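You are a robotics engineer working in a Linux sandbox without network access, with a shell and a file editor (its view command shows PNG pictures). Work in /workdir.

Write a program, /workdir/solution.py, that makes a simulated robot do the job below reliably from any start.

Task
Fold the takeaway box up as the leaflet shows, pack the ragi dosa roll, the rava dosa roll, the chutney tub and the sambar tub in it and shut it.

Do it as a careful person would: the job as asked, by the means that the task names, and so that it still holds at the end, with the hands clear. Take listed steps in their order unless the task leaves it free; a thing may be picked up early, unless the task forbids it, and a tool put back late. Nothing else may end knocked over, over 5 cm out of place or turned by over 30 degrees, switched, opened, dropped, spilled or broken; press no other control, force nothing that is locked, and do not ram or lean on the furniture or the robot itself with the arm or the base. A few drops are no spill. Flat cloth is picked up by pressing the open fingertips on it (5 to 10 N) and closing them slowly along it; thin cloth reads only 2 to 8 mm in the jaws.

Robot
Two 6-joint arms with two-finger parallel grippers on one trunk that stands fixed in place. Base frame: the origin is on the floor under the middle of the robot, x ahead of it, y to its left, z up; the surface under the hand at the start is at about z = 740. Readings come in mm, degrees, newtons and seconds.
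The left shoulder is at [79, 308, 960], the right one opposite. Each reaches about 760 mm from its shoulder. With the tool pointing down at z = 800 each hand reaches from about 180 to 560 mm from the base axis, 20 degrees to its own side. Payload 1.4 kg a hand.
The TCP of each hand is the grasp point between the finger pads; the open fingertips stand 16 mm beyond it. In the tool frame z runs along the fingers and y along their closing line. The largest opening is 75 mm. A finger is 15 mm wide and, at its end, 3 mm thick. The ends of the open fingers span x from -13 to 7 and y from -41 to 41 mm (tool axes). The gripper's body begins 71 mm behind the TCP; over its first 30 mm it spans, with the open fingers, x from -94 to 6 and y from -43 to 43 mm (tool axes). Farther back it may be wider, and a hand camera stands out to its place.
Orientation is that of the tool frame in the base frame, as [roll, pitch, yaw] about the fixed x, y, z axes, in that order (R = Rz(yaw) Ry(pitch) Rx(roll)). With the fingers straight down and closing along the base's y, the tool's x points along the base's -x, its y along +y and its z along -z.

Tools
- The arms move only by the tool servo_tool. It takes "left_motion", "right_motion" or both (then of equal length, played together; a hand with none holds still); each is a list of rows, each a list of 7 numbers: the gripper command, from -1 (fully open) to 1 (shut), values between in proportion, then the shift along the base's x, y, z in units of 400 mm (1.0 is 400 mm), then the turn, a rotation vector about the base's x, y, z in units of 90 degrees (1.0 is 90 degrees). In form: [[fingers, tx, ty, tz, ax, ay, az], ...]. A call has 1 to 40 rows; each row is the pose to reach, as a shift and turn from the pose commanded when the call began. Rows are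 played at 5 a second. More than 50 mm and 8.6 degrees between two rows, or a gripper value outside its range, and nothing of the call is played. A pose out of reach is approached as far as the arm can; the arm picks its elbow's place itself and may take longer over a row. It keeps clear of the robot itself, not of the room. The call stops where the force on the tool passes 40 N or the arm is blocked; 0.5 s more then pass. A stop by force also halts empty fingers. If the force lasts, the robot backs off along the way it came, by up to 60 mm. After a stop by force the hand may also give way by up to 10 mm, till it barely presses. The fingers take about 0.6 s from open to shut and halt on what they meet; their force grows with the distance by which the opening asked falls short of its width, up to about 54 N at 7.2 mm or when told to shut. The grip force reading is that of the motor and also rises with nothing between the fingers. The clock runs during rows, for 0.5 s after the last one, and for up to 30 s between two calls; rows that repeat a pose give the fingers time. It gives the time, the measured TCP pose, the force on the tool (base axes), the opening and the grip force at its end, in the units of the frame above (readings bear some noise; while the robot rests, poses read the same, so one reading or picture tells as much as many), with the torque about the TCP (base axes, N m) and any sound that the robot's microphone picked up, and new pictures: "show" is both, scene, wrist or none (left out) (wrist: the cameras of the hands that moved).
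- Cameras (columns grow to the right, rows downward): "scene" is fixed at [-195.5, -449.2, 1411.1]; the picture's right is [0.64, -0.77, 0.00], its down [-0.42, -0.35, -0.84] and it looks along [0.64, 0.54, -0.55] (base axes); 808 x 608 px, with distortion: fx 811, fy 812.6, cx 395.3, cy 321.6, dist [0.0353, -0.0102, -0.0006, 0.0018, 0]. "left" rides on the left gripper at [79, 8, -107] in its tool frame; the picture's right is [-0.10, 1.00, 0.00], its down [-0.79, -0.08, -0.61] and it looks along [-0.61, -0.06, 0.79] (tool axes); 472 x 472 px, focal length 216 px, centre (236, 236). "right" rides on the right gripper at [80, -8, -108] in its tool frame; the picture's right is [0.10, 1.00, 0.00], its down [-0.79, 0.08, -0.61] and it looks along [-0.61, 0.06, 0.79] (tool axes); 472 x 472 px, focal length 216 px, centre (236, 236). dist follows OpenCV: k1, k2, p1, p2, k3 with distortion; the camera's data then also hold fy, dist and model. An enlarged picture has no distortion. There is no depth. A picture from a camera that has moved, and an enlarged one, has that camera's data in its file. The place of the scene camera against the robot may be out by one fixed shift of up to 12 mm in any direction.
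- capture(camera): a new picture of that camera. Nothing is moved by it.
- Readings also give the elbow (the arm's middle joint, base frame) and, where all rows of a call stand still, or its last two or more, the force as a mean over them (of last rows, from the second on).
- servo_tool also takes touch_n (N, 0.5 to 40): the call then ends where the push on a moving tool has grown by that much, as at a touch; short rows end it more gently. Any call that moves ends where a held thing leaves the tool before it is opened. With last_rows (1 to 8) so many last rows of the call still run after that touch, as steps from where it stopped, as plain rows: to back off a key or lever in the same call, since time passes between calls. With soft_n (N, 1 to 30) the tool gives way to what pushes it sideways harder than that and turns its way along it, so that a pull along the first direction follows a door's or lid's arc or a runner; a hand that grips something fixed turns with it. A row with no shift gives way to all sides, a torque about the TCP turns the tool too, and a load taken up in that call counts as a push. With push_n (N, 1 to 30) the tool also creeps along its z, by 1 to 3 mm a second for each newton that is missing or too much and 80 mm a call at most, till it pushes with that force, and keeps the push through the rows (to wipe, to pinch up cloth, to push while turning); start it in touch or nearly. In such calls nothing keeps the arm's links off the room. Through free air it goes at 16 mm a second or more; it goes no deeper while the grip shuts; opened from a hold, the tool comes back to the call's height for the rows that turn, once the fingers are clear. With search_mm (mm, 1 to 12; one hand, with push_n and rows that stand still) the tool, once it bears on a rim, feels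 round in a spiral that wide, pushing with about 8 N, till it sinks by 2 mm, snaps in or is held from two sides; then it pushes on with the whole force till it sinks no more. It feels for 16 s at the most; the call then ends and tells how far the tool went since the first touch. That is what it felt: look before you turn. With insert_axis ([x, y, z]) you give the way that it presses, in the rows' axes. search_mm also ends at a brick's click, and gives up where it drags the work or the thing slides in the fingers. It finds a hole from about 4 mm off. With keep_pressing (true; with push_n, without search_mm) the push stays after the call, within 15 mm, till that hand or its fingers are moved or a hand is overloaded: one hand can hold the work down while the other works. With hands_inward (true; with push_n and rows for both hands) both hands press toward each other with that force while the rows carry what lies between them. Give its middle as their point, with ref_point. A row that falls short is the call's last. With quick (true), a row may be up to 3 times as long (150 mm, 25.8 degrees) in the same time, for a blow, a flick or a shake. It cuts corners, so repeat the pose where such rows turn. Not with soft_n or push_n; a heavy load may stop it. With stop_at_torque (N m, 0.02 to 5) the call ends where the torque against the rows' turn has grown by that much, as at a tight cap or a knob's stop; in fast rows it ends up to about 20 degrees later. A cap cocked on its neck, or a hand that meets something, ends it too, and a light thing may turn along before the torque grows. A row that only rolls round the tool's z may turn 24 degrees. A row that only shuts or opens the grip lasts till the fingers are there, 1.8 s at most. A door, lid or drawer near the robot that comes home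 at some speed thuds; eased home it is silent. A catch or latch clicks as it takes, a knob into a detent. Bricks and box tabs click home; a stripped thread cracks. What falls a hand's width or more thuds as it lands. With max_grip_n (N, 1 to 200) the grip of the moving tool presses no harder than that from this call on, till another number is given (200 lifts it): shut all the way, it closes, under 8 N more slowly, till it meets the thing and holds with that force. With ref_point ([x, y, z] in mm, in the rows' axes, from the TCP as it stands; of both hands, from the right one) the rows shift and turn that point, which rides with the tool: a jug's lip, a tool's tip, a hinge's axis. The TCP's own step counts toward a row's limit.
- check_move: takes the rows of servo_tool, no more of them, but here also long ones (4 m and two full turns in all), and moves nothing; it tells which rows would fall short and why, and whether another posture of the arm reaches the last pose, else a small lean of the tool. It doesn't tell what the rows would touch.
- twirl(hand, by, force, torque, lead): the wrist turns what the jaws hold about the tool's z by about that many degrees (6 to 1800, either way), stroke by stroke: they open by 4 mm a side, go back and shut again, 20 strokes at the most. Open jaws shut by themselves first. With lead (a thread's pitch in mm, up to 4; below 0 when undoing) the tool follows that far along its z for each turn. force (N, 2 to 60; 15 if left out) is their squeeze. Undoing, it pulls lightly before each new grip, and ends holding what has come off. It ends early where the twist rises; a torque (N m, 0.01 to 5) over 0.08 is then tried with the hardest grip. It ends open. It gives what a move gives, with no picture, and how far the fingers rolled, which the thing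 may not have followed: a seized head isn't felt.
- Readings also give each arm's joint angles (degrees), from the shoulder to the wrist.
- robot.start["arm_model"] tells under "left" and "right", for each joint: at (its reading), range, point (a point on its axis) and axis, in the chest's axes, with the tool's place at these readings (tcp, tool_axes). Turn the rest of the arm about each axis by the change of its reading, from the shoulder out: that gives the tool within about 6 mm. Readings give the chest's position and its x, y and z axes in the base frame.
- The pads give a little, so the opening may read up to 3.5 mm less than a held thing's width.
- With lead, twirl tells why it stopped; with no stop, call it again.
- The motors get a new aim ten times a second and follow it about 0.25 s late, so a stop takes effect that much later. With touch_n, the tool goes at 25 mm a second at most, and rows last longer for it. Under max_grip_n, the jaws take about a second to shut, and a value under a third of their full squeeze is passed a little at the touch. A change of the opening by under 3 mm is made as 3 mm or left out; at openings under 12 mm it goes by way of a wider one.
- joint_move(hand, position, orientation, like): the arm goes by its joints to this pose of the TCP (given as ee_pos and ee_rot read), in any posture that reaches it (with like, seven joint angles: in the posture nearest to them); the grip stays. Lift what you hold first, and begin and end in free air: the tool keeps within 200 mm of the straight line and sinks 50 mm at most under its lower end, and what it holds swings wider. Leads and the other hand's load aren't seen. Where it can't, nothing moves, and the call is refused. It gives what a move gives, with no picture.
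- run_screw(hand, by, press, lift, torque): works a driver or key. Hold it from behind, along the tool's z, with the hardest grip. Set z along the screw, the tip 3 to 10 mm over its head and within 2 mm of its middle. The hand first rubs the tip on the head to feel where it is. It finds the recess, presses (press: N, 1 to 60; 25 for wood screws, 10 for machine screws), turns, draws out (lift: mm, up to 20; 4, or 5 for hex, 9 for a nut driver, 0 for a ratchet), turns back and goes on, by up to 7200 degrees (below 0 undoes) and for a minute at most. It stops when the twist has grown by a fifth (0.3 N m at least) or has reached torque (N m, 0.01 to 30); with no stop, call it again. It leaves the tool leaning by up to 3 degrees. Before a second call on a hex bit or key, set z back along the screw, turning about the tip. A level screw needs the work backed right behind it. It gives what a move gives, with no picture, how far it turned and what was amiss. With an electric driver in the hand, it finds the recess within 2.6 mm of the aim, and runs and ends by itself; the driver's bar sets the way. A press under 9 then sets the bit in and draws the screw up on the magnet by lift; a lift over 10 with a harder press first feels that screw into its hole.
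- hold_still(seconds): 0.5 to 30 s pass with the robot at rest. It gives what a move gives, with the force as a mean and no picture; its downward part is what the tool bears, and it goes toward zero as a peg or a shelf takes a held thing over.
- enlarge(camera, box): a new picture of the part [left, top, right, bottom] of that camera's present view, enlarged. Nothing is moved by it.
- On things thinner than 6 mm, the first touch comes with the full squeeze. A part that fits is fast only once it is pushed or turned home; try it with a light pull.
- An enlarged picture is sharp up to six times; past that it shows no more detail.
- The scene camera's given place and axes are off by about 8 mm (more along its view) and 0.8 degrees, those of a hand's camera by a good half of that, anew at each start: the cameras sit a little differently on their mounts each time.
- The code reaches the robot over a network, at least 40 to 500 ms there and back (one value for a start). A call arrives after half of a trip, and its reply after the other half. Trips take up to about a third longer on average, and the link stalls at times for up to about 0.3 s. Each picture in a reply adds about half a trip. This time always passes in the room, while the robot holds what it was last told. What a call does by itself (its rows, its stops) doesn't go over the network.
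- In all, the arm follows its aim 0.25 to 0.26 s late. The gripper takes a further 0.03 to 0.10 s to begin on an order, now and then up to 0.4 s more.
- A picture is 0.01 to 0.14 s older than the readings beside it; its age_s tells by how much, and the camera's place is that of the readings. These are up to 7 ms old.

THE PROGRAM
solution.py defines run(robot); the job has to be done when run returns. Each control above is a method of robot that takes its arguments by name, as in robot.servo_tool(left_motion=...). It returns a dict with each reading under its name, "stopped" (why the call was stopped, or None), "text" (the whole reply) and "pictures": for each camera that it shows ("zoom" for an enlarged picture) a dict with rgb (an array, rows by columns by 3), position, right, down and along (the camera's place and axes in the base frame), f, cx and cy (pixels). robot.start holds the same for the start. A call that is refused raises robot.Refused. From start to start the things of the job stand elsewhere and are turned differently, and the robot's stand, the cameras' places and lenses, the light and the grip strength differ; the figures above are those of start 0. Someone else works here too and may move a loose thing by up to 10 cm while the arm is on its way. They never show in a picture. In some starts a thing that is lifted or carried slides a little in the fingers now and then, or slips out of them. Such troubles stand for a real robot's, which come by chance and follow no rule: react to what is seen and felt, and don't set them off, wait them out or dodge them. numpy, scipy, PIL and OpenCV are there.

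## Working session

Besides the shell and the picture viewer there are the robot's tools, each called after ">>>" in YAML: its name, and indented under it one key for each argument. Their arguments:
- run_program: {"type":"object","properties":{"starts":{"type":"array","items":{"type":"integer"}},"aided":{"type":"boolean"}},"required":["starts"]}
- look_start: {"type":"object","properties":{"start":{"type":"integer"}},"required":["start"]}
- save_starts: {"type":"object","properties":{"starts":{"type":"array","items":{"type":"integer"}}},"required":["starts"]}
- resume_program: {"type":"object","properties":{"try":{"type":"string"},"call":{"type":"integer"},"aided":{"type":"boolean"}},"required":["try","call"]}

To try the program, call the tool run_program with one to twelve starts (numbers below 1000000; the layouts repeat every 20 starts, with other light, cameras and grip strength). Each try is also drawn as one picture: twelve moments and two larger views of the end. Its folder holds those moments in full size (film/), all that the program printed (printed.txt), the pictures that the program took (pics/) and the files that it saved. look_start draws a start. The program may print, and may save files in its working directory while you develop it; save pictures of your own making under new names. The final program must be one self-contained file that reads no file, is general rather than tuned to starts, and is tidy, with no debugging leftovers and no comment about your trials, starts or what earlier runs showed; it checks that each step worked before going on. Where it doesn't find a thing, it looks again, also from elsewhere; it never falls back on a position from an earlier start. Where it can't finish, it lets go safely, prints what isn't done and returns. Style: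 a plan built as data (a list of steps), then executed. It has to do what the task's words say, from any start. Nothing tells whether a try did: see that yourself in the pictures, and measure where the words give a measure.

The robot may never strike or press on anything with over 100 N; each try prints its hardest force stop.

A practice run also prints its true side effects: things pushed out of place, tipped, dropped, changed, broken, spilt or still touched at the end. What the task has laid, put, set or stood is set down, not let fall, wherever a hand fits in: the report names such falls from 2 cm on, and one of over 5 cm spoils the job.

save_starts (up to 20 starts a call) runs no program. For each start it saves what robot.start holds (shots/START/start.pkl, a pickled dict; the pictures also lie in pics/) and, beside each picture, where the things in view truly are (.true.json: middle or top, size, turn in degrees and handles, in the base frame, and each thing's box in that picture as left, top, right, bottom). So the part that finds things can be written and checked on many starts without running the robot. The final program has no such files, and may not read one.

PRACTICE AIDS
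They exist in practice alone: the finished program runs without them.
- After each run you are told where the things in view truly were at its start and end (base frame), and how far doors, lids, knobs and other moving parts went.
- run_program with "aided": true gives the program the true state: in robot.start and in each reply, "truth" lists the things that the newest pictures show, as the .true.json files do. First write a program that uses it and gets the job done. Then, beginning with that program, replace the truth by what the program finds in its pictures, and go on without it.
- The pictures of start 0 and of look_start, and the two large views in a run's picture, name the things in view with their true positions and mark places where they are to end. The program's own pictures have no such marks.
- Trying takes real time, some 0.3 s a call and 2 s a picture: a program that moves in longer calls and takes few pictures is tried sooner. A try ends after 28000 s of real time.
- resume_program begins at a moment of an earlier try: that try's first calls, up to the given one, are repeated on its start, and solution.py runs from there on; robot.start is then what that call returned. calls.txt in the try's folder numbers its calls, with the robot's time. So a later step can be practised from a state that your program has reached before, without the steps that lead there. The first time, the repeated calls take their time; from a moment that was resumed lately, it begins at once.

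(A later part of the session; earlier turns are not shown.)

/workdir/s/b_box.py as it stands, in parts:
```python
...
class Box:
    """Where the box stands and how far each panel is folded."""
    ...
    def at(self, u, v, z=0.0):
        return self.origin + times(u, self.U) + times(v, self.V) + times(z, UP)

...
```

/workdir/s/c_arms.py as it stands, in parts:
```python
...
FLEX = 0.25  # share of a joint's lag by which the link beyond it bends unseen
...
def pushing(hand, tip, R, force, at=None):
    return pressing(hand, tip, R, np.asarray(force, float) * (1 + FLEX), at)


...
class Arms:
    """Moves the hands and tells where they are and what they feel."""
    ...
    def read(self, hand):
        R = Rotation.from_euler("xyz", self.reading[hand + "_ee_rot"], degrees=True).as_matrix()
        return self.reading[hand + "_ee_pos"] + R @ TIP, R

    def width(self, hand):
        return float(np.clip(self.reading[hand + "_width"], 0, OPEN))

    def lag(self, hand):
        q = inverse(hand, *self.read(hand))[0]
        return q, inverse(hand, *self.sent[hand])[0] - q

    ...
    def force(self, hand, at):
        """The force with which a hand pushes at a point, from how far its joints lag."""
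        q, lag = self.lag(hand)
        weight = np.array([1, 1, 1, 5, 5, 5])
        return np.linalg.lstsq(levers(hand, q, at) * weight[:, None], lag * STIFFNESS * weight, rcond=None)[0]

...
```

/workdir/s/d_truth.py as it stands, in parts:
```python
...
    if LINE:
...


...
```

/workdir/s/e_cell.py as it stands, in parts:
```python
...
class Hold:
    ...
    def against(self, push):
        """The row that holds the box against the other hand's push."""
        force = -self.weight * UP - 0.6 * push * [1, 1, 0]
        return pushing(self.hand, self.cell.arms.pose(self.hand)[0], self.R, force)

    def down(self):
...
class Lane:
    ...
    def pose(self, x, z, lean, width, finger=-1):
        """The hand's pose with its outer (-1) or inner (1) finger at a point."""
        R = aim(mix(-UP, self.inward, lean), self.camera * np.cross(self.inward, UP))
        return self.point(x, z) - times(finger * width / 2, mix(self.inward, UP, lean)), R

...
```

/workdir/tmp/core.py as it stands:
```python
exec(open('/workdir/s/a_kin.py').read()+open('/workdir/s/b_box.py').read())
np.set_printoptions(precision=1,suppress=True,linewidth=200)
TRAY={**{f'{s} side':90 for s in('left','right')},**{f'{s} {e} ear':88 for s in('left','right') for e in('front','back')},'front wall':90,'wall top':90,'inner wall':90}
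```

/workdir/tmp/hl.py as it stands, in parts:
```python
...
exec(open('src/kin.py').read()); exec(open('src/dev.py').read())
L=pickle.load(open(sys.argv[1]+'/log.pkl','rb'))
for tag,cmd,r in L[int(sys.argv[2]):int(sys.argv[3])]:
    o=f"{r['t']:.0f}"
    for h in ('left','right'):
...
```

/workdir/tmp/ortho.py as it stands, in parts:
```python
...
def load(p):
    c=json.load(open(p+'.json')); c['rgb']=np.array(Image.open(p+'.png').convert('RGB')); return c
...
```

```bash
        cell.box = cell.box.folded(back[-1])


def ear_fold(cell, box, s, t):
    down = np.array([-s, 0.0, 0])
    grips = [(np.array([s * (SIDE_U + 32), t * (EAR_V + 40 + 4 * camera)]), aim(down, np.array([0, t * camera, 0.0])))
             for camera in (1, -1)]
    spots = [(s * u, t * v) for u, v in ((0, -20), (-25, -20), (0, -50), (-30, -50), (-40, 30))]
    return GripFold(cell, box.folded({f"{SIDES[s]} side": 90}), f"{SIDES[s]} {ENDS[t]} ear", 163, grips,
                    [{f"{SIDES[s]} side": [90]}], spots, 12)


def wing_fold(cell, box, s):
    out, down = np.array([s, 0.0, 0]), np.array([0, -1.0, 0])
    grips = [(np.array([s * (WING_U + 33), 296.0]), aim(mix(down, -out, slant), out)) for slant in (18, 28)]
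    schedules = [{"back wall": [a] * 4, "lid": [b] * 4} for a, b in ((70, 42), (80, 40), (62, 45))]
    spots = [(-s * u, v) for u, v in ((40, -30), (55, -50), (20, -55), (55, 0))]
    return GripFold(cell, box, f"{SIDES[s]} lid wing", 160, grips, schedules, spots, 16)


def flap_fold(cell, box):
    grips = [(np.array([u * camera, FLAP_V + 20]), aim(np.array([0, -cos(slant), -sin(slant)]), np.array([camera, 0, 0.0])))
             for camera in (1, -1) for u, slant in ((25, 0),)]
    schedules = [{"back wall": [a0, a1], "lid": [b0, b1]} for a0, b0, a1, b1 in ((50, 45, 45, 35), (45, 42, 35, 35))]
    spots = [(u, v) for u in (-55, 55) for v in (-50, 0, 50)]
    return GripFold(cell, box, "lid flap", 125, grips, schedules, spots, 14)


class FrontFold:
    """Raise the front wall, roll the inner wall over the ears and press its tabs home."""
    KEY_ROWS = [(-135, 60, 50, 0, 0, 0), (-135, 8, 50, 0, 0, 0), (-60, 24, 50, 0, 6, 0), (-3, 48, 35, 0, 6, 0),
                (-30, 45, 35, 52, 4, -6), (0, 22, 0, 30, 8, -8), (0, 11, 0, 30, 8, -15), (3, 54, 0, 0, 0, -22)]

    def __init__(self, cell, box):
        self.cell, self.margin = cell, -100.0
        tree = cell.tree()
        tipped = turn(box.U, -2.5)
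        raised = [(np.eye(3), 0 * UP), (tipped, box.origin - tipped @ box.origin + UP * 24)]
        for hand, u, camera in itertools.product(HANDS, (0, -20, 20), (1, -1)):
            lane = Lane(cell, hand, box.at(u, -END_V), box.V, camera)
            work, margin = lane.judge(self.KEY_ROWS, tree)
            margin = min(margin, 30 - abs(u) / 4)
            if margin <= max(self.margin, 0):
                continue
            hold = Hold(cell, box, OTHER[hand], [(u, v) for v in (20, 35, 50, 65)], work, 18, box.V * 6)
            walls = [(f"{side} side", v) for side in SIDES.values() for v in (-30, 10)]
            grip = WallGrip(cell, box, [OTHER[hand]], walls, raised, work[:3])
            if min(margin, hold.margin, grip.margin) > self.margin:
                self.margin, self.lane, self.u = min(margin, hold.margin, grip.margin), lane, u
                self.hold, self.grip = hold, grip

    def get_under(self):
        """The other hand lifts the box by a side, so that the finger can slip under the front."""
        cell, lane, grip = self.cell, self.lane, self.grip
        lane.put(-135, 9, 50, 0, step=20)
        grip.take()
        tipped = turn(cell.box.U, -2.5) @ grip.R
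        cell.arms.go(grip.hand, (grip.tip + UP * 24, tipped), step=8, rest=1)
        for x, z in ((-100, 9), (-90, 12), (-82, 20)):
            lane.put(x, z, 50, 0, step=12)
        cell.arms.go(grip.hand, (grip.tip + UP * 8, tipped), step=8)
        grip.let_go()

    def run(self):
        cell, lane = self.cell, self.lane
        cell.travel(lane.hand, *lane.pose(-135, 60, 50, 0), 0)
        cell.confirm(lane.hand)
        lane.crease, lane.inward = cell.box.at(self.u, -END_V), cell.box.V
        self.get_under()
        self.hold.down()
        lane.hold = self.hold
        for x, z, lean in ((-72, 22, 50), (-60, 22, 50), (-48, 24, 50), (-39, 29, 47), (-29, 36, 43), (-19, 41, 38),
                           (-11, 45, 35), (-7, 48, 35)):
            lane.track(x, z, lean, 0, (2, -2), (9, 6))
        for x, z, lean, width in ((-8, 64, 35, 0), (0, 82, 35, 20), (10, 83, 35, 52), (20, 78, 35, 52), (28, 68, 33, 52),
                                  (32, 57, 30, 52), (32, 46, 26, 50), (28, 36, 21, 43)):
            lane.track(x, z, lean, width, (0, -9), (4, 1), finger=1)
        for z, lean, width in ((22, 14, 36), (22, 4, 31), (16, 0, 30), (11, 0, 30), (11, 0, 30)):
            lane.track(-3, z, lean, width, (5, -22), (7, -4), rest=1)
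        for width in (22, 14, 0, 0):
            lane.put(-2, lane.where()[1], 0, width, (4, -3), rest=2)
        if cell.arms.width(lane.hand) > 12:
            raise Trouble("the inner wall does not go down")
        lane.put(-7, 13, 0, 22, rest=2)
        lane.put(-7, 75, 0, 22, step=20)
        lane.put(3, 75, 0, 0, rest=2)
        lane.put(3, 55, 0, 0)
        for push in (5, 12, 20, 24):
            lane.put(3, lane.where()[1], 0, 0, (0, -push), rest=2)
        lane.put(3, 60, 0, 0)
        lane.put(3, 100, 0, 0, step=25)
        note("sounds", cell.arms.sounds)
        self.hold.off()
        cell.box = cell.box.folded({"front wall": 90, "wall top": 90, "inner wall": 90,
                                    "left front ear": 90, "right front ear": 90})


class BackFold:
    """Push the lid up and over, which raises the back wall and creases the lid's hinge."""
    RAISING = [(-(215 - 0.35 * a) * cos(a) - 2, (215 - 0.35 * a) * sin(a), 55 if a < 80 else 48)
               for a in (20, 35, 50, 62, 74, 86, 98, 110)]
    CLOSING = [(135 * sin(b) + 2 * cos(b), 54.6 + 135 * cos(b) + 2 * sin(b), lean)
               for b, lean in ((40, 42), (52, 36), (64, 30), (75, 25), (84, 20))]

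    def __init__(self, cell, box):
        self.cell, self.margin = cell, -100.0
        tree = cell.tree()
        rows = [(-305, 60, 55), (-305, 24, 55), *self.RAISING, *self.CLOSING]
        tipped, pivot = turn(box.U, 10), box.at(0, -END_V)
        motion = [(np.eye(3), 0 * UP), (tipped, pivot - tipped @ pivot)]
        for hand, u, camera in itertools.product(HANDS, (0, -25, 25), (1, -1)):
            lane = Lane(cell, hand, box.at(u, END_V), -box.V, camera)
            work, margin = lane.judge([(*row, 0, 2, 0) for row in rows], tree)
            margin = min(margin, 30 - abs(u) / 4)
            if margin <= max(self.margin, 0):
                continue
            grip = WallGrip(cell, box, [OTHER[hand]], [("front wall", u)], motion, work[:10])
            if min(margin, grip.margin) > self.margin:
                self.margin, self.lane, self.grip, self.u = min(margin, grip.margin), lane, grip, u

    def run(self):
        cell, arms, lane, grip = self.cell, self.cell.arms, self.lane, self.grip
        grip.take()
        box = cell.box
        lane.crease, lane.inward = box.at(self.u, END_V), -box.V
        cell.travel(lane.hand, *lane.pose(-305, 60, 55, 0), 0)
        lane.put(-305, 24, 55, 0, step=20)
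        tipped, pivot = turn(box.U, 10), box.at(0, -END_V)
        arms.go(grip.hand, (pivot + tipped @ (grip.tip - pivot), tipped @ grip.R), rest=2)
        lane.put(-250, 24, 55, 0, step=20)
        lane.put(-235, 50, 55, 0, step=20)
        arms.go(grip.hand, (grip.tip, grip.R), pushing(grip.hand, grip.tip, grip.R, -6 * UP), rest=1)
        for row in self.RAISING:
            lane.put(*row, 0, (2, 0), step=25)
        arms.go(grip.hand, (grip.tip, grip.R))
        grip.let_go()
        cell.box = box.folded({"back wall": 88, "lid": 32})
        cell.park(grip.hand)
        for row in self.CLOSING:
            lane.put(*row, 0, (1, -2), step=20)
        for row in self.CLOSING[-2::-1] + self.RAISING[:-5:-1]:
            lane.put(*row, 0, step=25)
        lane.put(-130, 200, 55, 0, step=25)
        cell.box = box.folded({"back wall": 45, "lid": 45})

E
cat > s/d_truth.py <<'E'

# development stand-in for the eyes
import pickle
from PIL import Image
np.set_printoptions(precision=1, suppress=True, linewidth=200)
TABLE = 740.0
CAMERA = np.array([79.5, 0, -107.5])
TRUTH, FRESH, LINE, SHOTS = {}, set(), [], []


def absorb(reply):
    if "truth" in reply:
        FRESH.clear()
    for t in reply.get("truth", []):
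        n = t["name"].replace("takeaway box ", ""); TRUTH[n] = t; FRESH.add(n)


def short(names=None):
    ab = lambda n: "".join(w[0] for w in n.split())
    return " ".join(f"{ab(n)}={t['now']:.0f}" for n, t in sorted(TRUTH.items()) if n in FRESH and "now" in t and abs(t["now"]) > 1.6 and (names is None or n in names))


def note(*words):
    if LINE:
        print("   ", "".join(LINE)); LINE.clear()
    f = lambda w: f"{w:.0f}" if isinstance(w, float) else {k[:9]: round(v) for k, v in w.items()} if isinstance(w, dict) else w
    print(*map(f, words))


WATCH = []
def trace(lane, finger):
    absorb(lane.cell.arms.reading)
    if WATCH:
        LINE.append(" |%.0f,%.0f F%.0f,%.0f:" % (*lane.where(finger), *lane.felt(finger)) + "/".join(f"{TRUTH[n]['now']:.0f}" if n in FRESH else "?" for n in WATCH))


class Thing:
    def __init__(self, centre, size, yaw):
        self.centre, self.size, self.yaw = np.array(centre, float), np.array(size, float), yaw

    def points(self):
        g = np.array(list(itertools.product(*(np.linspace(-s / 2, s / 2, int(s / 12) + 2) for s in self.size))))
        return self.centre + g @ turn(UP, self.yaw).T


class Eyes:
    def __init__(self, robot):
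        self.robot = robot

    def shot(self, cell, camera, tag):
        reply = self.robot.capture(camera=camera); absorb(reply)
        SHOTS.append(dict(tag=tag, camera=camera, picture=reply["pictures"][camera], truth=reply.get("truth"), known=dict(TRUTH),
                          reading={k: v for k, v in cell.arms.reading.items() if k not in ("pictures", "text", "truth")},
                          sent=dict(cell.arms.sent), box=cell.box and (cell.box.origin, cell.box.yaw, cell.box.angles)))
        pickle.dump(SHOTS[-1], open(f"shot{len(SHOTS):03d}.pkl", "wb"))
        b = TRUTH["takeaway box"]
        angles = {n: t["now"] for n, t in TRUTH.items() if n in FRESH and "now" in t}
        cell.box = Box(*b["centre"][:2], b["yaw"], TABLE, {**(cell.box.angles if cell.box else {}), **angles})
        for n, t in TRUTH.items():
            if "size" in t and "takeaway" not in t["name"]:
                cell.things[n] = Thing(t["centre"], t["size"], t["yaw"])
E
cat > s/e2_truth.py <<'E'
def _survey(cell):
    for hand in HANDS:
        if cell.box is None:
            absorb(cell.arms.reading); cell.eyes.shot(cell, "scene", "start")
        high = cell.box.angles["lid"] > 20
        if cell.view(hand, cell.box.at(0, 60 if high else 10, 110 if high else 20), 330 if high else 290):
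            cell.eyes.shot(cell, hand, "survey")
        cell.park(hand)
    b = cell.box
    note(f"t={cell.arms.reading['t']:.0f}", b.origin[:2], float(b.yaw), " ".join(f"{''.join(w[0] for w in n.split())}={a:.0f}" for n, a in b.angles.items() if abs(a) > 1.6))
Cell.survey = _survey
Cell.confirm = lambda cell, hand: cell.eyes.shot(cell, hand, "confirm")
def _angles(cell):
    absorb(cell.arms.reading); return short()
Cell.angles = _angles
E
cat > mk.sh <<'E'
#!/bin/sh
cd /workdir; cat s/a_kin.py s/b_box.py s/c_arms.py s/d_truth.py s/e_cell.py s/e2_truth.py s/f_ops.py exp.py > solution.py; python -m py_compile solution.py
E
cat > exp.py <<'E'
def run(robot):
    cell=Cell(robot); cell.survey()
    for s in (1,-1):
        WATCH[:]=[f"{SIDES[s]} side"]
        arrange(cell,lambda b:SideFold(cell,b,s),(395,30,180 if s>0 else 160)).run(); cell.survey()
    for t in (1,-1):
      for s in (1,-1):
        n=f"{SIDES[s]} {ENDS[t]} ear"
        for k in range(3):
            if cell.box.angles[n]>=85: break
            arrange(cell,lambda b:ear_fold(cell,b,s,t),(390,20,180)).run(); cell.survey()
    WATCH[:]=["front wall","wall top","inner wall"]
    arrange(cell,lambda b:FrontFold(cell,b),(390,40,180)).run(); cell.survey()
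    WATCH[:]=["back wall","lid"]
    arrange(cell,lambda b:BackFold(cell,b),(390,120,180)).run(); cell.survey()
E
./mk.sh
cat > tmp/fake.py <<'E'
"""offline dry run: ideal arms, box follows the program's expectations"""
import sys,pickle,time,json,glob,os
sys.path.insert(0,'/workdir/tmp')
src=open('/workdir/solution.py').read(); G={}; exec(src,G); globals().update({k:v for k,v in G.items() if not k.startswith('__')})
os.chdir('/workdir')
from lay2 import truth
class Fake:
    class Refused(Exception): pass
    def __init__(s,i):
        s.start=pickle.load(open(f'shots/{i}/start.pkl','rb')); s.r=dict(s.start); s.T=truth(i); s.calls=0; s.start['truth']=list(s.T.values())
    def servo_tool(s,**k):
        r=dict(s.r); s.calls+=1
        for h in HANDS:
            m=k.get(h+'_motion')
            if not m: continue
            m=np.array(m); assert len(m)<=40
            P=np.vstack([[0,0,0],m[:,1:4]*400]); Rr=Rotation.from_rotvec(np.vstack([[0,0,0],m[:,4:]*np.pi/2]))
            assert norm(np.diff(P,axis=0)).max()<=50 and np.degrees((Rr[1:]*Rr[:-1].inv()).magnitude()).max()<=8.6
            R0=Rotation.from_euler('xyz',r[h+'_ee_rot'],degrees=True); Rs=(Rr*R0).as_matrix(); tips=r[h+'_ee_pos']+P+Rs@TIP
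            mg=body(h,tips,Rs,0)[1][1:].min()
            if mg<-3: print('   LOW MARGIN',h,round(mg),tips[-1])
            r[h+'_ee_pos']=r[h+'_ee_pos']+P[-1]; r[h+'_ee_rot']=(Rr[-1]*R0).as_euler('xyz',degrees=True); r[h+'_width']=max(2,(1-m[-1,0])*37.5)
        r['t']+=len(m if m is not None else k['left_motion'])/5+.8; r['text']=''; r['stopped']=None; r.pop('truth',None); s.r=r; return r
def shot(s,cell,camera,tag):
    if cell.box is None:
        b=s.robot.T['takeaway box']; cell.box=Box(*b['centre'][:2],b['yaw'],740)
        for n,t in s.robot.T.items():
            if 'size' in t and 'takeaway' not in n: cell.things[n]=Thing(t['centre'],t['size'],t['yaw'])
G['Eyes'].shot=shot; G['trace']=lambda *a:0; G['SideFold'].lift=lambda *a:True
G['Lane'].feel_table=lambda s,x,l,w:s.put(x,0,l,w)
if __name__=='__main__':
  for i in map(int,sys.argv[1:]):
    t=time.time(); f=Fake(i)
    try: G['run'](f)
    except G['Trouble'] as e: print('TROUBLE',e)
    print(i,'calls',f.calls,'cpu',round(time.time()-t))
E
python tmp/fake.py 5 2>&1 | tail -50
```

```text
  top 2 
t=265 [390.  20.] 180 rs=90 rfe=-40 rbe=94 ls=90 lfe=-40 lbe=-40
arrange GripFold [390.  20. 180.] 39 None
left back ear right {'left side': 90, 'left back': -40} {'left side': 90, 'left back': 163} 35 
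  top 2 
t=314 [390.  20.] 180 rs=90 rfe=-40 rbe=94 ls=90 lfe=-40 lbe=94
arrange GripFold [390.  20. 180.] 20 None
right front ear left {'right sid': 90, 'right fro': -26} {'right sid': 90, 'right fro': 62} 16 
  top 2 
t=355 [390.  20.] 180 rs=90 rfe=31 rbe=94 ls=90 lfe=-40 lbe=94
arrange GripFold [390.  20. 180.] 19 None
right front ear left {'right sid': 90, 'right fro': 31} {'right sid': 90, 'right fro': 163} 15 
  top 2 
t=398 [390.  20.] 180 rs=90 rfe=94 rbe=94 ls=90 lfe=-40 lbe=94
arrange GripFold [390.  20. 180.] 28 None
left front ear left {'left side': 90, 'left fron': -40} {'left side': 90, 'left fron': 163} 24 
  top 2 
t=448 [390.  20.] 180 rs=90 rfe=94 rbe=94 ls=90 lfe=94 lbe=94
arrange FrontFold [390.  20. 180.] 34 None
   LOW MARGIN right -12 [ 237.4 -198.6  638.4]
   LOW MARGIN right -24 [ 225.5 -215.   632.2]
   LOW MARGIN right -35 [ 215.3 -230.1  626.4]
   LOW MARGIN right -45 [ 206.9 -244.3  620.9]
   LOW MARGIN right -52 [ 200.  -257.6  615.5]
   LOW MARGIN right -58 [ 194.6 -270.6  610.1]
   LOW MARGIN right -62 [ 190.6 -283.3  604.8]
   LOW MARGIN right -64 [ 187.8 -296.   599.5]
   LOW MARGIN right -66 [ 186.  -309.   594.3]
   LOW MARGIN right -66 [ 181.  -311.6  591.1]
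   LOW MARGIN right -69 [ 176.3 -314.2  587.8]
   LOW MARGIN right -69 [ 171.9 -316.9  584.5]
   LOW MARGIN right -69 [ 167.8 -319.6  581.2]
   LOW MARGIN right -67 [ 163.9 -322.3  577.9]
   LOW MARGIN right -63 [ 161.2 -327.5  574. ]
   LOW MARGIN right -60 [ 158.6 -332.7  570.2]
   LOW MARGIN right -56 [ 156.2 -337.9  566.5]
   LOW MARGIN right -52 [ 153.9 -343.2  562.7]
   LOW MARGIN right -50 [ 155.8 -360.   557.3]
   LOW MARGIN right -50 [ 157.4 -377.   552. ]
   LOW MARGIN right -41 [ 158.7 -394.1  546.8]
   LOW MARGIN right -35 [ 159.4 -410.9  541.6]
   LOW MARGIN right -21 [ 159.7 -427.4  536.5]
   LOW MARGIN right -5 [ 159.6 -443.5  531.2]
sounds []
t=543 [390.  20.] 180 fw=90 wt=90 iw=90 rs=90 rfe=90 rbe=94 ls=90 lfe=90 lbe=94
arrange BackFold [390.  20. 180.] 19 [390. 120. 180.]
t=567 [390. 120.] 180 fw=90 wt=90 iw=90 rs=90 rfe=90 rbe=94 ls=90 lfe=90 lbe=94
arrange BackFold [390. 120. 180.] 23 None
t=625 [390. 120.] 180 fw=90 wt=90 iw=90 bw=45 l=45 rs=90 rfe=90 rbe=94 ls=90 lfe=90 lbe=94
5 calls 293 cpu 10
```

```bash
cd /workdir; python - <<'E'
import re
p='s/e_cell.py'; s=open(p).read()
s=s.replace("""        return pushing(self.hand, self.cell.arms.pose(self.hand)[0], self.R, force)
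""","""        tip = np.clip(self.cell.arms.pose(self.hand)[0], self.tip - 15, self.tip + 15)
        return pushing(self.hand, tip, self.R, force)
""")
open(p,'w').write(s)
E
./mk.sh
```

```text
(no output)
```

>>> run_program:
  starts: [5]
  aided: true

```text
start 5: the program crashed; ended at 42 s after 22 calls; force stops 1, the hardest at 40 N; side effects: dosa box is still touched; picture: runs/052_start5/film.png
truly, at the start (base frame, mm): takeaway box middle [407.0, 28.0, 741.0], turned 161.0 degrees; ragi dosa roll middle [550.0, -489.0, 756.0], turned -71.0 degrees; takeaway box inside top [406.0, 26.0, 743.0], turned 161.0 degrees; rava dosa roll middle [568.0, -547.0, 756.0], turned -74.0 degrees; chutney tub middle [325.0, 354.0, 754.0], turned 168.0 degrees; sambar tub middle [636.0, 238.0, 754.0], turned 30.0 degrees; takeaway box lid middle [328.0, -200.0, 741.0], turned to 0.0 degrees (shut 90.0, open 0.0); takeaway box lid flap middle [290.0, -308.0, 741.0], turned to 0.0 degrees (shut 90.0, open 0.0); takeaway box left lid wing middle [428.0, -239.0, 741.0], turned to 0.0 degrees (shut 90.0, open 0.0); takeaway box right lid wing middle [224.0, -168.0, 741.0], turned to 0.0 degrees (shut 90.0, open 0.0); takeaway box back wall middle [366.0, -89.0, 741.0], turned to -0.0 degrees (shut 90.0, open 0.0); takeaway box left back ear middle [478.0, -127.0, 742.0], turned to 0.0 degrees (shut 90.0, open 0.0); takeaway box right back ear middle [255.0, -50.0, 742.0], turned to 0.0 degrees (shut 90.0, open 0.0); takeaway box right front ear middle [335.0, 182.0, 741.0], turned to 0.0 degrees (shut 90.0, open 0.0); takeaway box left side middle [518.0, -11.0, 741.0], turned to -0.0 degrees (shut 90.0, open 0.0); takeaway box right side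 middle [295.0, 66.0, 741.0], turned to -0.0 degrees (shut 90.0, open 0.0)
truly, at the end (base frame, mm): takeaway box middle [404.0, 31.0, 741.0], turned 161.0 degrees; ragi dosa roll middle [550.0, -489.0, 756.0], turned -71.0 degrees; takeaway box inside top [403.0, 29.0, 743.0], turned 161.0 degrees; rava dosa roll middle [568.0, -547.0, 756.0], turned -74.0 degrees; chutney tub middle [325.0, 354.0, 754.0], turned 168.0 degrees; sambar tub middle [636.0, 238.0, 754.0], turned 30.0 degrees; takeaway box right side middle [292.0, 70.0, 742.0], turned to 0.1 degrees (shut 90.0, open 0.0); takeaway box right front ear middle [333.0, 185.0, 742.0], turned to 0.0 degrees (shut 90.0, open 0.0); takeaway box left side middle [516.0, -8.0, 742.0], turned to 0.2 degrees (shut 90.0, open 0.0); takeaway box front wall middle [444.0, 147.0, 742.0], turned to 0.2 degrees (shut 90.0, open 0.0); takeaway box back wall middle [364.0, -85.0, 741.0], turned to 0.0 degrees (shut 90.0, open 0.0); takeaway box wall top middle [454.0, 176.0, 742.0], turned to -0.0 degrees (shut 90.0, open 0.0); takeaway box left back ear middle [475.0, -123.0, 742.0], turned to 0.1 degrees (shut 90.0, open 0.0); takeaway box inner wall middle [464.0, 204.0, 742.0], turned to -0.0 degrees (shut 90.0, open 0.0); takeaway box left front ear middle [556.0, 108.0, 742.0], turned to 0.5 degrees (shut 90.0, open 0.0); takeaway box lid middle [325.0, -197.0, 741.0], turned to -0.0 degrees (shut 90.0, open 0.0)
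truly, parts that move: takeaway box lid turns from 90 (shut) to 0 (open) degrees: 0 at the start, 0 to 0 on the way, -0 at the end; takeaway box lid flap turns from 90 (shut) to 0 (open) degrees: 0 at the start, 0 to 0 on the way, 0 at the end; takeaway box left lid wing turns from 90 (shut) to 0 (open) degrees: 0 at the start, 0 to 0 on the way, 0 at the end; takeaway box right lid wing turns from 90 (shut) to 0 (open) degrees: 0 at the start, 0 to 0 on the way, 0 at the end; takeaway box back wall turns from 90 (shut) to 0 (open) degrees: -0 at the start, -0 to 0.1 on the way, 0 at the end; takeaway box left back ear turns from 90 (shut) to 0 (open) degrees: 0 at the start, 0 to 0.1 on the way, 0.1 at the end; takeaway box right back ear turns from 90 (shut) to 0 (open) degrees: 0 at the start, 0 to 0.1 on the way, 0.1 at the end; takeaway box right front ear turns from 90 (shut) to 0 (open) degrees: 0 at the start, 0 to 0 on the way, 0 at the end
t=13 [407.  28.] 161 
arrange SideFold [407.  28. 161.] 37 None
Traceback (most recent call last):
  File "solution.py", line 1079, in run
    arrange(cell,lambda b:SideFold(cell,b,s),(395,30,180 if s>0 else 160)).run(); cell.survey()
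    ~~~~~~~~~~~~~~~~~~~~~~~~~~~~~~~~~~~~~~~~~~~~~~~~~~~~~~~~~~~~~~~~~~~~~~~~~~^^
  File "solution.py", line 847, in run
    lifted = self.lift(0, (6, 14, 23, 33), 15, 0)
  File "solution.py", line 828, in lift
    lane.put(lane.where()[0] + WALL * (cos(before) - cos(angle)), WALL * sin(angle) - below, 8, OPEN, (push, 0))
    ~~~~~~~~^^^^^^^^^^^^^^^^^^^^^^^^^^^^^^^^^^^^^^^^^^^^^^^^^^^^^^^^^^^^^^^^^^^^^^^^^^^^^^^^^^^^^^^^^^^^^^^^^^^^
  File "solution.py", line 612, in put
    self.cell.arms.move(paths, step, rest)
    ~~~~~~~~~~~~~~~~~~~^^^^^^^^^^^^^^^^^^^
  File "solution.py", line 334, in move
    self.play({hand: way[first:first + ROWS_A_CALL] for hand, way in rows.items()}, step, carrying, options)
    ~~~~~~~~~^^^^^^^^^^^^^^^^^^^^^^^^^^^^^^^^^^^^^^^^^^^^^^^^^^^^^^^^^^^^^^^^^^^^^^^^^^^^^^^^^^^^^^^^^^^^^^^
  File "solution.py", line 357, in play
    raise Trouble(stopped or f"the {short[0]} hand fell short")
<run_path>.Trouble: stopped in row 1 (right hand): the force on the tool passed its limit at 40 N (the readings are from after the stop); the commanded pose is now the measured one
```

```bash
cd /workdir; cat >> s/e2_truth.py <<'E'
LOG = []
_play = Arms.play
def _logged(self, rows, *a):
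    try:
        return _play(self, rows, *a)
    finally:
        LOG.append((rows, {k: v for k, v in self.reading.items() if k not in ("pictures", "text")}))
Arms.play = _logged
def guarded(main):
    def run(robot):
        try:
            main(robot)
        except Trouble as e:
            note("TROUBLE", str(e)[:150])
        finally:
            note("end"); pickle.dump(LOG, open("log.pkl", "wb"))
    return run
E
sed -i 's/^def run(robot)/@guarded\ndef run(robot)/' exp.py; ./mk.sh; wc -l s/*; tail -12 runs/052_start5/calls.txt | cut -c1-400
```

```text
  172 s/a_kin.py
   90 s/b_box.py
  133 s/c_arms.py
   61 s/d_truth.py
   32 s/e2_truth.py
  216 s/e_cell.py
  387 s/f_ops.py
 1091 total
11 23.2 s servo_tool
12 25.2 s servo_tool
13 28.5 s servo_tool
14 29.0 s capture
15 30.9 s servo_tool
16 32.7 s servo_tool
17 34.4 s servo_tool
18 36.2 s servo_tool
19 38.2 s servo_tool
20 39.5 s servo_tool
21 40.6 s servo_tool
22 41.9 s servo_tool
```

>>> resume_program:
  try: "052_start5"
  call: 0
  aided: true

```text
refused: call: 1 to 22 in that try
```

>>> run_program:
  starts: [5]
  aided: true

```text
start 5: the program ran to its end; ended at 47 s after 25 calls; force stops 0; side effects: dosa box is still touched; picture: runs/053_start5/film.png
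truly, at the start (base frame, mm): takeaway box middle [407.0, 28.0, 741.0], turned 161.0 degrees; ragi dosa roll middle [550.0, -489.0, 756.0], turned -71.0 degrees; takeaway box inside top [406.0, 26.0, 743.0], turned 161.0 degrees; rava dosa roll middle [568.0, -547.0, 756.0], turned -74.0 degrees; chutney tub middle [325.0, 354.0, 754.0], turned 168.0 degrees; sambar tub middle [636.0, 238.0, 754.0], turned 30.0 degrees; takeaway box lid middle [328.0, -200.0, 741.0], turned to 0.0 degrees (shut 90.0, open 0.0); takeaway box lid flap middle [290.0, -308.0, 741.0], turned to 0.0 degrees (shut 90.0, open 0.0); takeaway box left lid wing middle [428.0, -239.0, 741.0], turned to 0.0 degrees (shut 90.0, open 0.0); takeaway box right lid wing middle [224.0, -168.0, 741.0], turned to 0.0 degrees (shut 90.0, open 0.0); takeaway box back wall middle [366.0, -89.0, 741.0], turned to -0.0 degrees (shut 90.0, open 0.0); takeaway box left back ear middle [478.0, -127.0, 742.0], turned to 0.0 degrees (shut 90.0, open 0.0); takeaway box right back ear middle [255.0, -50.0, 742.0], turned to 0.0 degrees (shut 90.0, open 0.0); takeaway box right front ear middle [335.0, 182.0, 741.0], turned to 0.0 degrees (shut 90.0, open 0.0); takeaway box left side middle [518.0, -11.0, 741.0], turned to -0.0 degrees (shut 90.0, open 0.0); takeaway box right side middle [295.0, 66.0, 741.0], turned to -0.0 degrees (shut 90.0, open 0.0)
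truly, at the end (base frame, mm): takeaway box middle [404.0, 29.0, 741.0], turned 161.0 degrees; ragi dosa roll middle [550.0, -489.0, 756.0], turned -71.0 degrees; takeaway box inside top [403.0, 28.0, 743.0], turned 161.0 degrees; rava dosa roll middle [568.0, -547.0, 756.0], turned -74.0 degrees; chutney tub middle [325.0, 354.0, 754.0], turned 168.0 degrees; sambar tub middle [636.0, 238.0, 754.0], turned 30.0 degrees; takeaway box right side middle [292.0, 68.0, 745.0], turned to 6.8 degrees (shut 90.0, open 0.0); takeaway box right front ear middle [332.0, 184.0, 745.0], turned to -0.0 degrees (shut 90.0, open 0.0); takeaway box left side middle [515.0, -9.0, 742.0], turned to 0.1 degrees (shut 90.0, open 0.0); takeaway box back wall middle [363.0, -87.0, 741.0], turned to 0.1 degrees (shut 90.0, open 0.0); takeaway box front wall middle [444.0, 146.0, 742.0], turned to 0.2 degrees (shut 90.0, open 0.0); takeaway box left back ear middle [475.0, -125.0, 742.0], turned to 0.1 degrees (shut 90.0, open 0.0); takeaway box wall top middle [454.0, 174.0, 742.0], turned to -0.0 degrees (shut 90.0, open 0.0); takeaway box left front ear middle [555.0, 106.0, 742.0], turned to 0.2 degrees (shut 90.0, open 0.0); takeaway box right back ear middle [252.0, -48.0, 745.0], turned to 0.0 degrees (shut 90.0, open 0.0); takeaway box inner wall middle [463.0, 202.0, 742.0], turned to -0.0 degrees (shut 90.0, open 0.0)
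truly, parts that move: takeaway box lid turns from 90 (shut) to 0 (open) degrees: 0 at the start, 0 to 0 on the way, 0 at the end; takeaway box lid flap turns from 90 (shut) to 0 (open) degrees: 0 at the start, 0 to 0 on the way, 0 at the end; takeaway box left lid wing turns from 90 (shut) to 0 (open) degrees: 0 at the start, 0 to 0 on the way, 0 at the end; takeaway box right lid wing turns from 90 (shut) to 0 (open) degrees: 0 at the start, 0 to 0 on the way, 0 at the end; takeaway box back wall turns from 90 (shut) to 0 (open) degrees: -0 at the start, -0 to 0.1 on the way, 0.1 at the end; takeaway box left back ear turns from 90 (shut) to 0 (open) degrees: 0 at the start, 0 to 0.1 on the way, 0.1 at the end; takeaway box right back ear turns from 90 (shut) to 0 (open) degrees: 0 at the start, 0 to 0 on the way, 0 at the end; takeaway box right front ear turns from 90 (shut) to 0 (open) degrees: 0 at the start, 0 to 0 on the way, -0 at the end
t=13 [407.  28.] 161 
arrange SideFold [407.  28. 161.] 37 None
     |-64,19 F0,-3:0 |-64,1 F1,-14:0 |-54,1 F3,-4:0 |-59,1 F9,-7:0 |-65,1 F16,-9:0 |-64,7 F15,-6:7 |-62,13 F15,-3:14 |-60,21 F15,-3:24 |29,51 F2,-1:7 |28,53 F0,-3:7 |-67,41 F0,-1:7
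TROUBLE the finger slipped off the wall's edge
end
```

```bash
cd /workdir; cat > tmp/lg.py <<'E'
import sys,pickle,glob
exec(open('/workdir/tmp/core.py').read()); exec(open('/workdir/s/c_arms.py').read())
d=glob.glob(f'/workdir/runs/{int(sys.argv[1]):03d}_*')[0]; L=pickle.load(open(d+'/log.pkl','rb'))
a,b=float(sys.argv[2]),float(sys.argv[3]); names=sys.argv[4:]
A=Arms.__new__(Arms); A.sent={}
for rows,r in L:
    A.reading=r
    for h in rows: A.sent[h]=rows[h][-1][:2]
    if not a<=r['t']<=b: continue
    o=f"{r['t']:.0f}"
    for h in rows:
        p,R=A.pose(h); o+=f" {h[0]}{p.round().astype(int)} f{A.force(h,p).round().astype(int)} r{np.round(r[h+'_wrist_force']).astype(int)} w{r[h+'_width']:.0f}"
    T={t['name'].replace('takeaway box ',''):t for t in r.get('truth',[])}
    if 'takeaway box' in T: t=T['takeaway box']; o+=f" B{t['centre'][0]:.0f},{t['centre'][1]:.0f},{t['yaw']:.0f},{t['tilt']}"
    for n,t in T.items():
        ab=''.join(w[0] for w in n.split())
        if ab in names and 'now' in t: o+=f" {ab}{t['now']:.0f}"
    print(o,(r['stopped'] or '')[:50],r.get('heard',''))
E
python tmp/lg.py 53 18 60 rs
```

```text
19 r[420  32 833] f[0 0 0] r[-6 -4  1] w0 B407,28,161,0 rs-0  
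21 r[421  32 753] f[ 0  1 -1] r[-1  0  2] w0 B407,28,161,0 rs-0  
24 r[419  35 753] f[  0   4 -13] r[ 1 -3 16] w0 B407,28,161,0 rs0  
25 r[417  37 754] f[  0  -1 -20] r[ 1 -2 22] w0 B407,28,161,0 rs0  
29 l[312 115 835] f[ 0  0 -1] r[2 0 0] w75 B407,28,161,0 rs0  
31 l[311 113 765] f[ 1 -1 -4] r[1 0 2] w75 r[417  37 753] f[  0  -1 -19] r[ 3 -2 23] w0 B407,28,161,0 rs0  
33 l[310 112 746] f[  2  -4 -15] r[-1  3 18] w75 r[417  37 753] f[  0   0 -20] r[ 3 -3 22] w0 B407,28,161,0 rs0  
34 l[321 111 747] f[ 4 -2 -4] r[-4  2  0] w75 r[418  37 753] f[ -2   0 -20] r[ 2 -3 24] w0 B407,28,161,0 rs0  
36 l[317 114 746] f[ 9 -5 -7] r[-10   4   0] w75 r[420  37 753] f[ -5   1 -19] r[ 6 -4 24] w0 B407,28,161,0 rs0  
38 l[312 117 746] f[16 -8 -8] r[-15   6  -2] w75 r[421  38 751] f[ -9   1 -18] r[ 8 -6 25] w0 B407,28,161,0 rs0  
40 l[313 118 752] f[15 -8 -6] r[-4  2 -4] w75 r[420  38 749] f[ -9   2 -18] r[ 7 -8 26] w0 B407,28,161,0 rs7  
41 l[314 117 759] f[14 -7 -3] r[-12   5  -5] w75 r[420  37 748] f[ -9   3 -20] r[11 -6 26] w0 B407,28,161,0 rs14  
42 l[317 116 767] f[14 -7 -4] r[-11   6  -4] w75 r[420  37 747] f[ -9   2 -19] r[11 -6 27] w0 B407,28,161,0 rs24  
43 l[394  79 807] f[ 2  0 -1] r[ 1 -2 -1] w75 r[416  38 748] f[ -8   2 -19] r[11 -5 26] w0 B404,29,161,0 rs7  
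45 l[398  84 799] f[ 0 -1 -3] r[ 3 -1  0] w75 r[413  39 752] f[  0   2 -24] r[ 0 -5 28] w0 B404,29,161,0 rs7  
47 l[308 114 787] f[ 0  0 -1] r[ 3  0 -1] w75 r[414  39 754] f[  0   1 -21] r[ 4 -2 24] w0 B404,29,161,0 rs7  
```

```bash
cd /workdir
cat > tmp/fx.py <<'E'
import sys,pickle,glob
exec(open('/workdir/tmp/core.py').read()); exec(open('/workdir/s/c_arms.py').read())
L=pickle.load(open('runs/053_start5/log.pkl','rb')); A=Arms.__new__(Arms); A.sent={}
for rows,r in L:
    A.reading=r
    for h in rows: A.sent[h]=rows[h][-1][:2]
    if 20<r['t']<43:
        T={t['name'].replace('takeaway box ',''):t for t in r['truth']}; b=T['takeaway box']; bx=Box(*b['centre'][:2],b['yaw'],740); o=f"{r['t']:.0f} rs{T['right side']['now']:.0f}"
        for h in rows:
            p,R=A.read(h); w=A.width(h); f=p+R[:,1]*np.sign(R[:,1]@bx.U)*w/2; d=f-bx.at(91.6,0); q,lag=A.lag(h)
            o+=f" | {h[0]} x{-d@bx.U:.1f} v{d@bx.V:.1f} z{d[2]:.1f} lag{np.degrees(lag)} tilt{np.degrees(np.arccos(-R[2,2])):.0f}"
        print(o)
E
python tmp/fx.py
```

```text
21 rs-0 | r x103.7 v-8.6 z12.4 lag[-0.   0.1  0.3 -0.3 -0.   0.1] tilt40
24 rs0 | r x101.8 v-8.4 z8.1 lag[ 0.3  1.1  0.3  0.2 -3.9 -1.6] tilt41
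25 rs0 | r x99.8 v-4.5 z4.6 lag[ 0.3  1.6  0.7  3.8 -9.3 -3.6] tilt39
29 rs0 | l x-63.1 v-50.8 z89.7 lag[-0.1  0.3 -0.4  0.2 -0.  -0.1] tilt8
31 rs0 | l x-63.6 v-49.2 z18.9 lag[ 0.1  0.4 -0.3  0.1  0.   0.3] tilt8 | r x98.8 v-4.7 z4.4 lag[ 0.3  1.5  0.8  3.8 -8.8 -3.2] tilt39
33 rs0 | l x-64.0 v-48.7 z-0.2 lag[ 0.1  0.8  0.1 -1.   0.2  0.2] tilt8 | r x98.9 v-4.7 z4.3 lag[ 0.3  1.5  0.8  3.7 -8.8 -3.1] tilt39
34 rs0 | l x-50.2 v-49.8 z1.6 lag[ 0.1  0.  -0.1 -3.1  0.6 -0.4] tilt8 | r x97.8 v-4.6 z4.4 lag[ 0.4  1.6  1.   4.5 -7.5 -2.8] tilt38
36 rs0 | l x-47.6 v-51.1 z1.8 lag[ 0.1 -0.1 -0.5 -8.2  1.5 -1.8] tilt9 | r x96.7 v-4.7 z4.0 lag[ 0.7  1.8  0.8  6.6 -5.6 -2.1] tilt39
38 rs0 | l x-44.8 v-51.6 z2.9 lag[  0.2  -0.5  -0.9 -14.8   2.2  -3.5] tilt10 | r x94.3 v-4.8 z2.7 lag[ 0.9  2.   0.8  8.9 -3.3 -1.4] tilt39
40 rs7 | l x-45.1 v-51.2 z9.4 lag[  0.2  -0.4  -1.1 -13.7   1.4  -3.5] tilt12 | r x93.9 v-4.5 z0.8 lag[ 0.9  2.   0.7  8.5 -3.2 -1.5] tilt38
41 rs14 | l x-43.5 v-51.3 z15.9 lag[  0.2  -0.5  -1.2 -13.3   1.4  -3.5] tilt12 | r x93.7 v-3.9 z-0.2 lag[ 1.   2.   1.   8.1 -3.4 -1.4] tilt39
42 rs24 | l x-40.9 v-51.3 z24.0 lag[  0.3  -0.4  -1.3 -13.4   1.2  -3.4] tilt12 | r x93.7 v-3.6 z-0.9 lag[ 1.   2.   1.1  8.1 -3.5 -1.4] tilt39
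43 rs7 | l x33.6 v-41.4 z51.7 lag[ 0.2 -0.1  0.2 -1.4  0.4 -0.4] tilt25 | r x93.8 v-3.9 z-0.7 lag[ 0.9  2.   1.   8.1 -4.2 -1.7] tilt39
```

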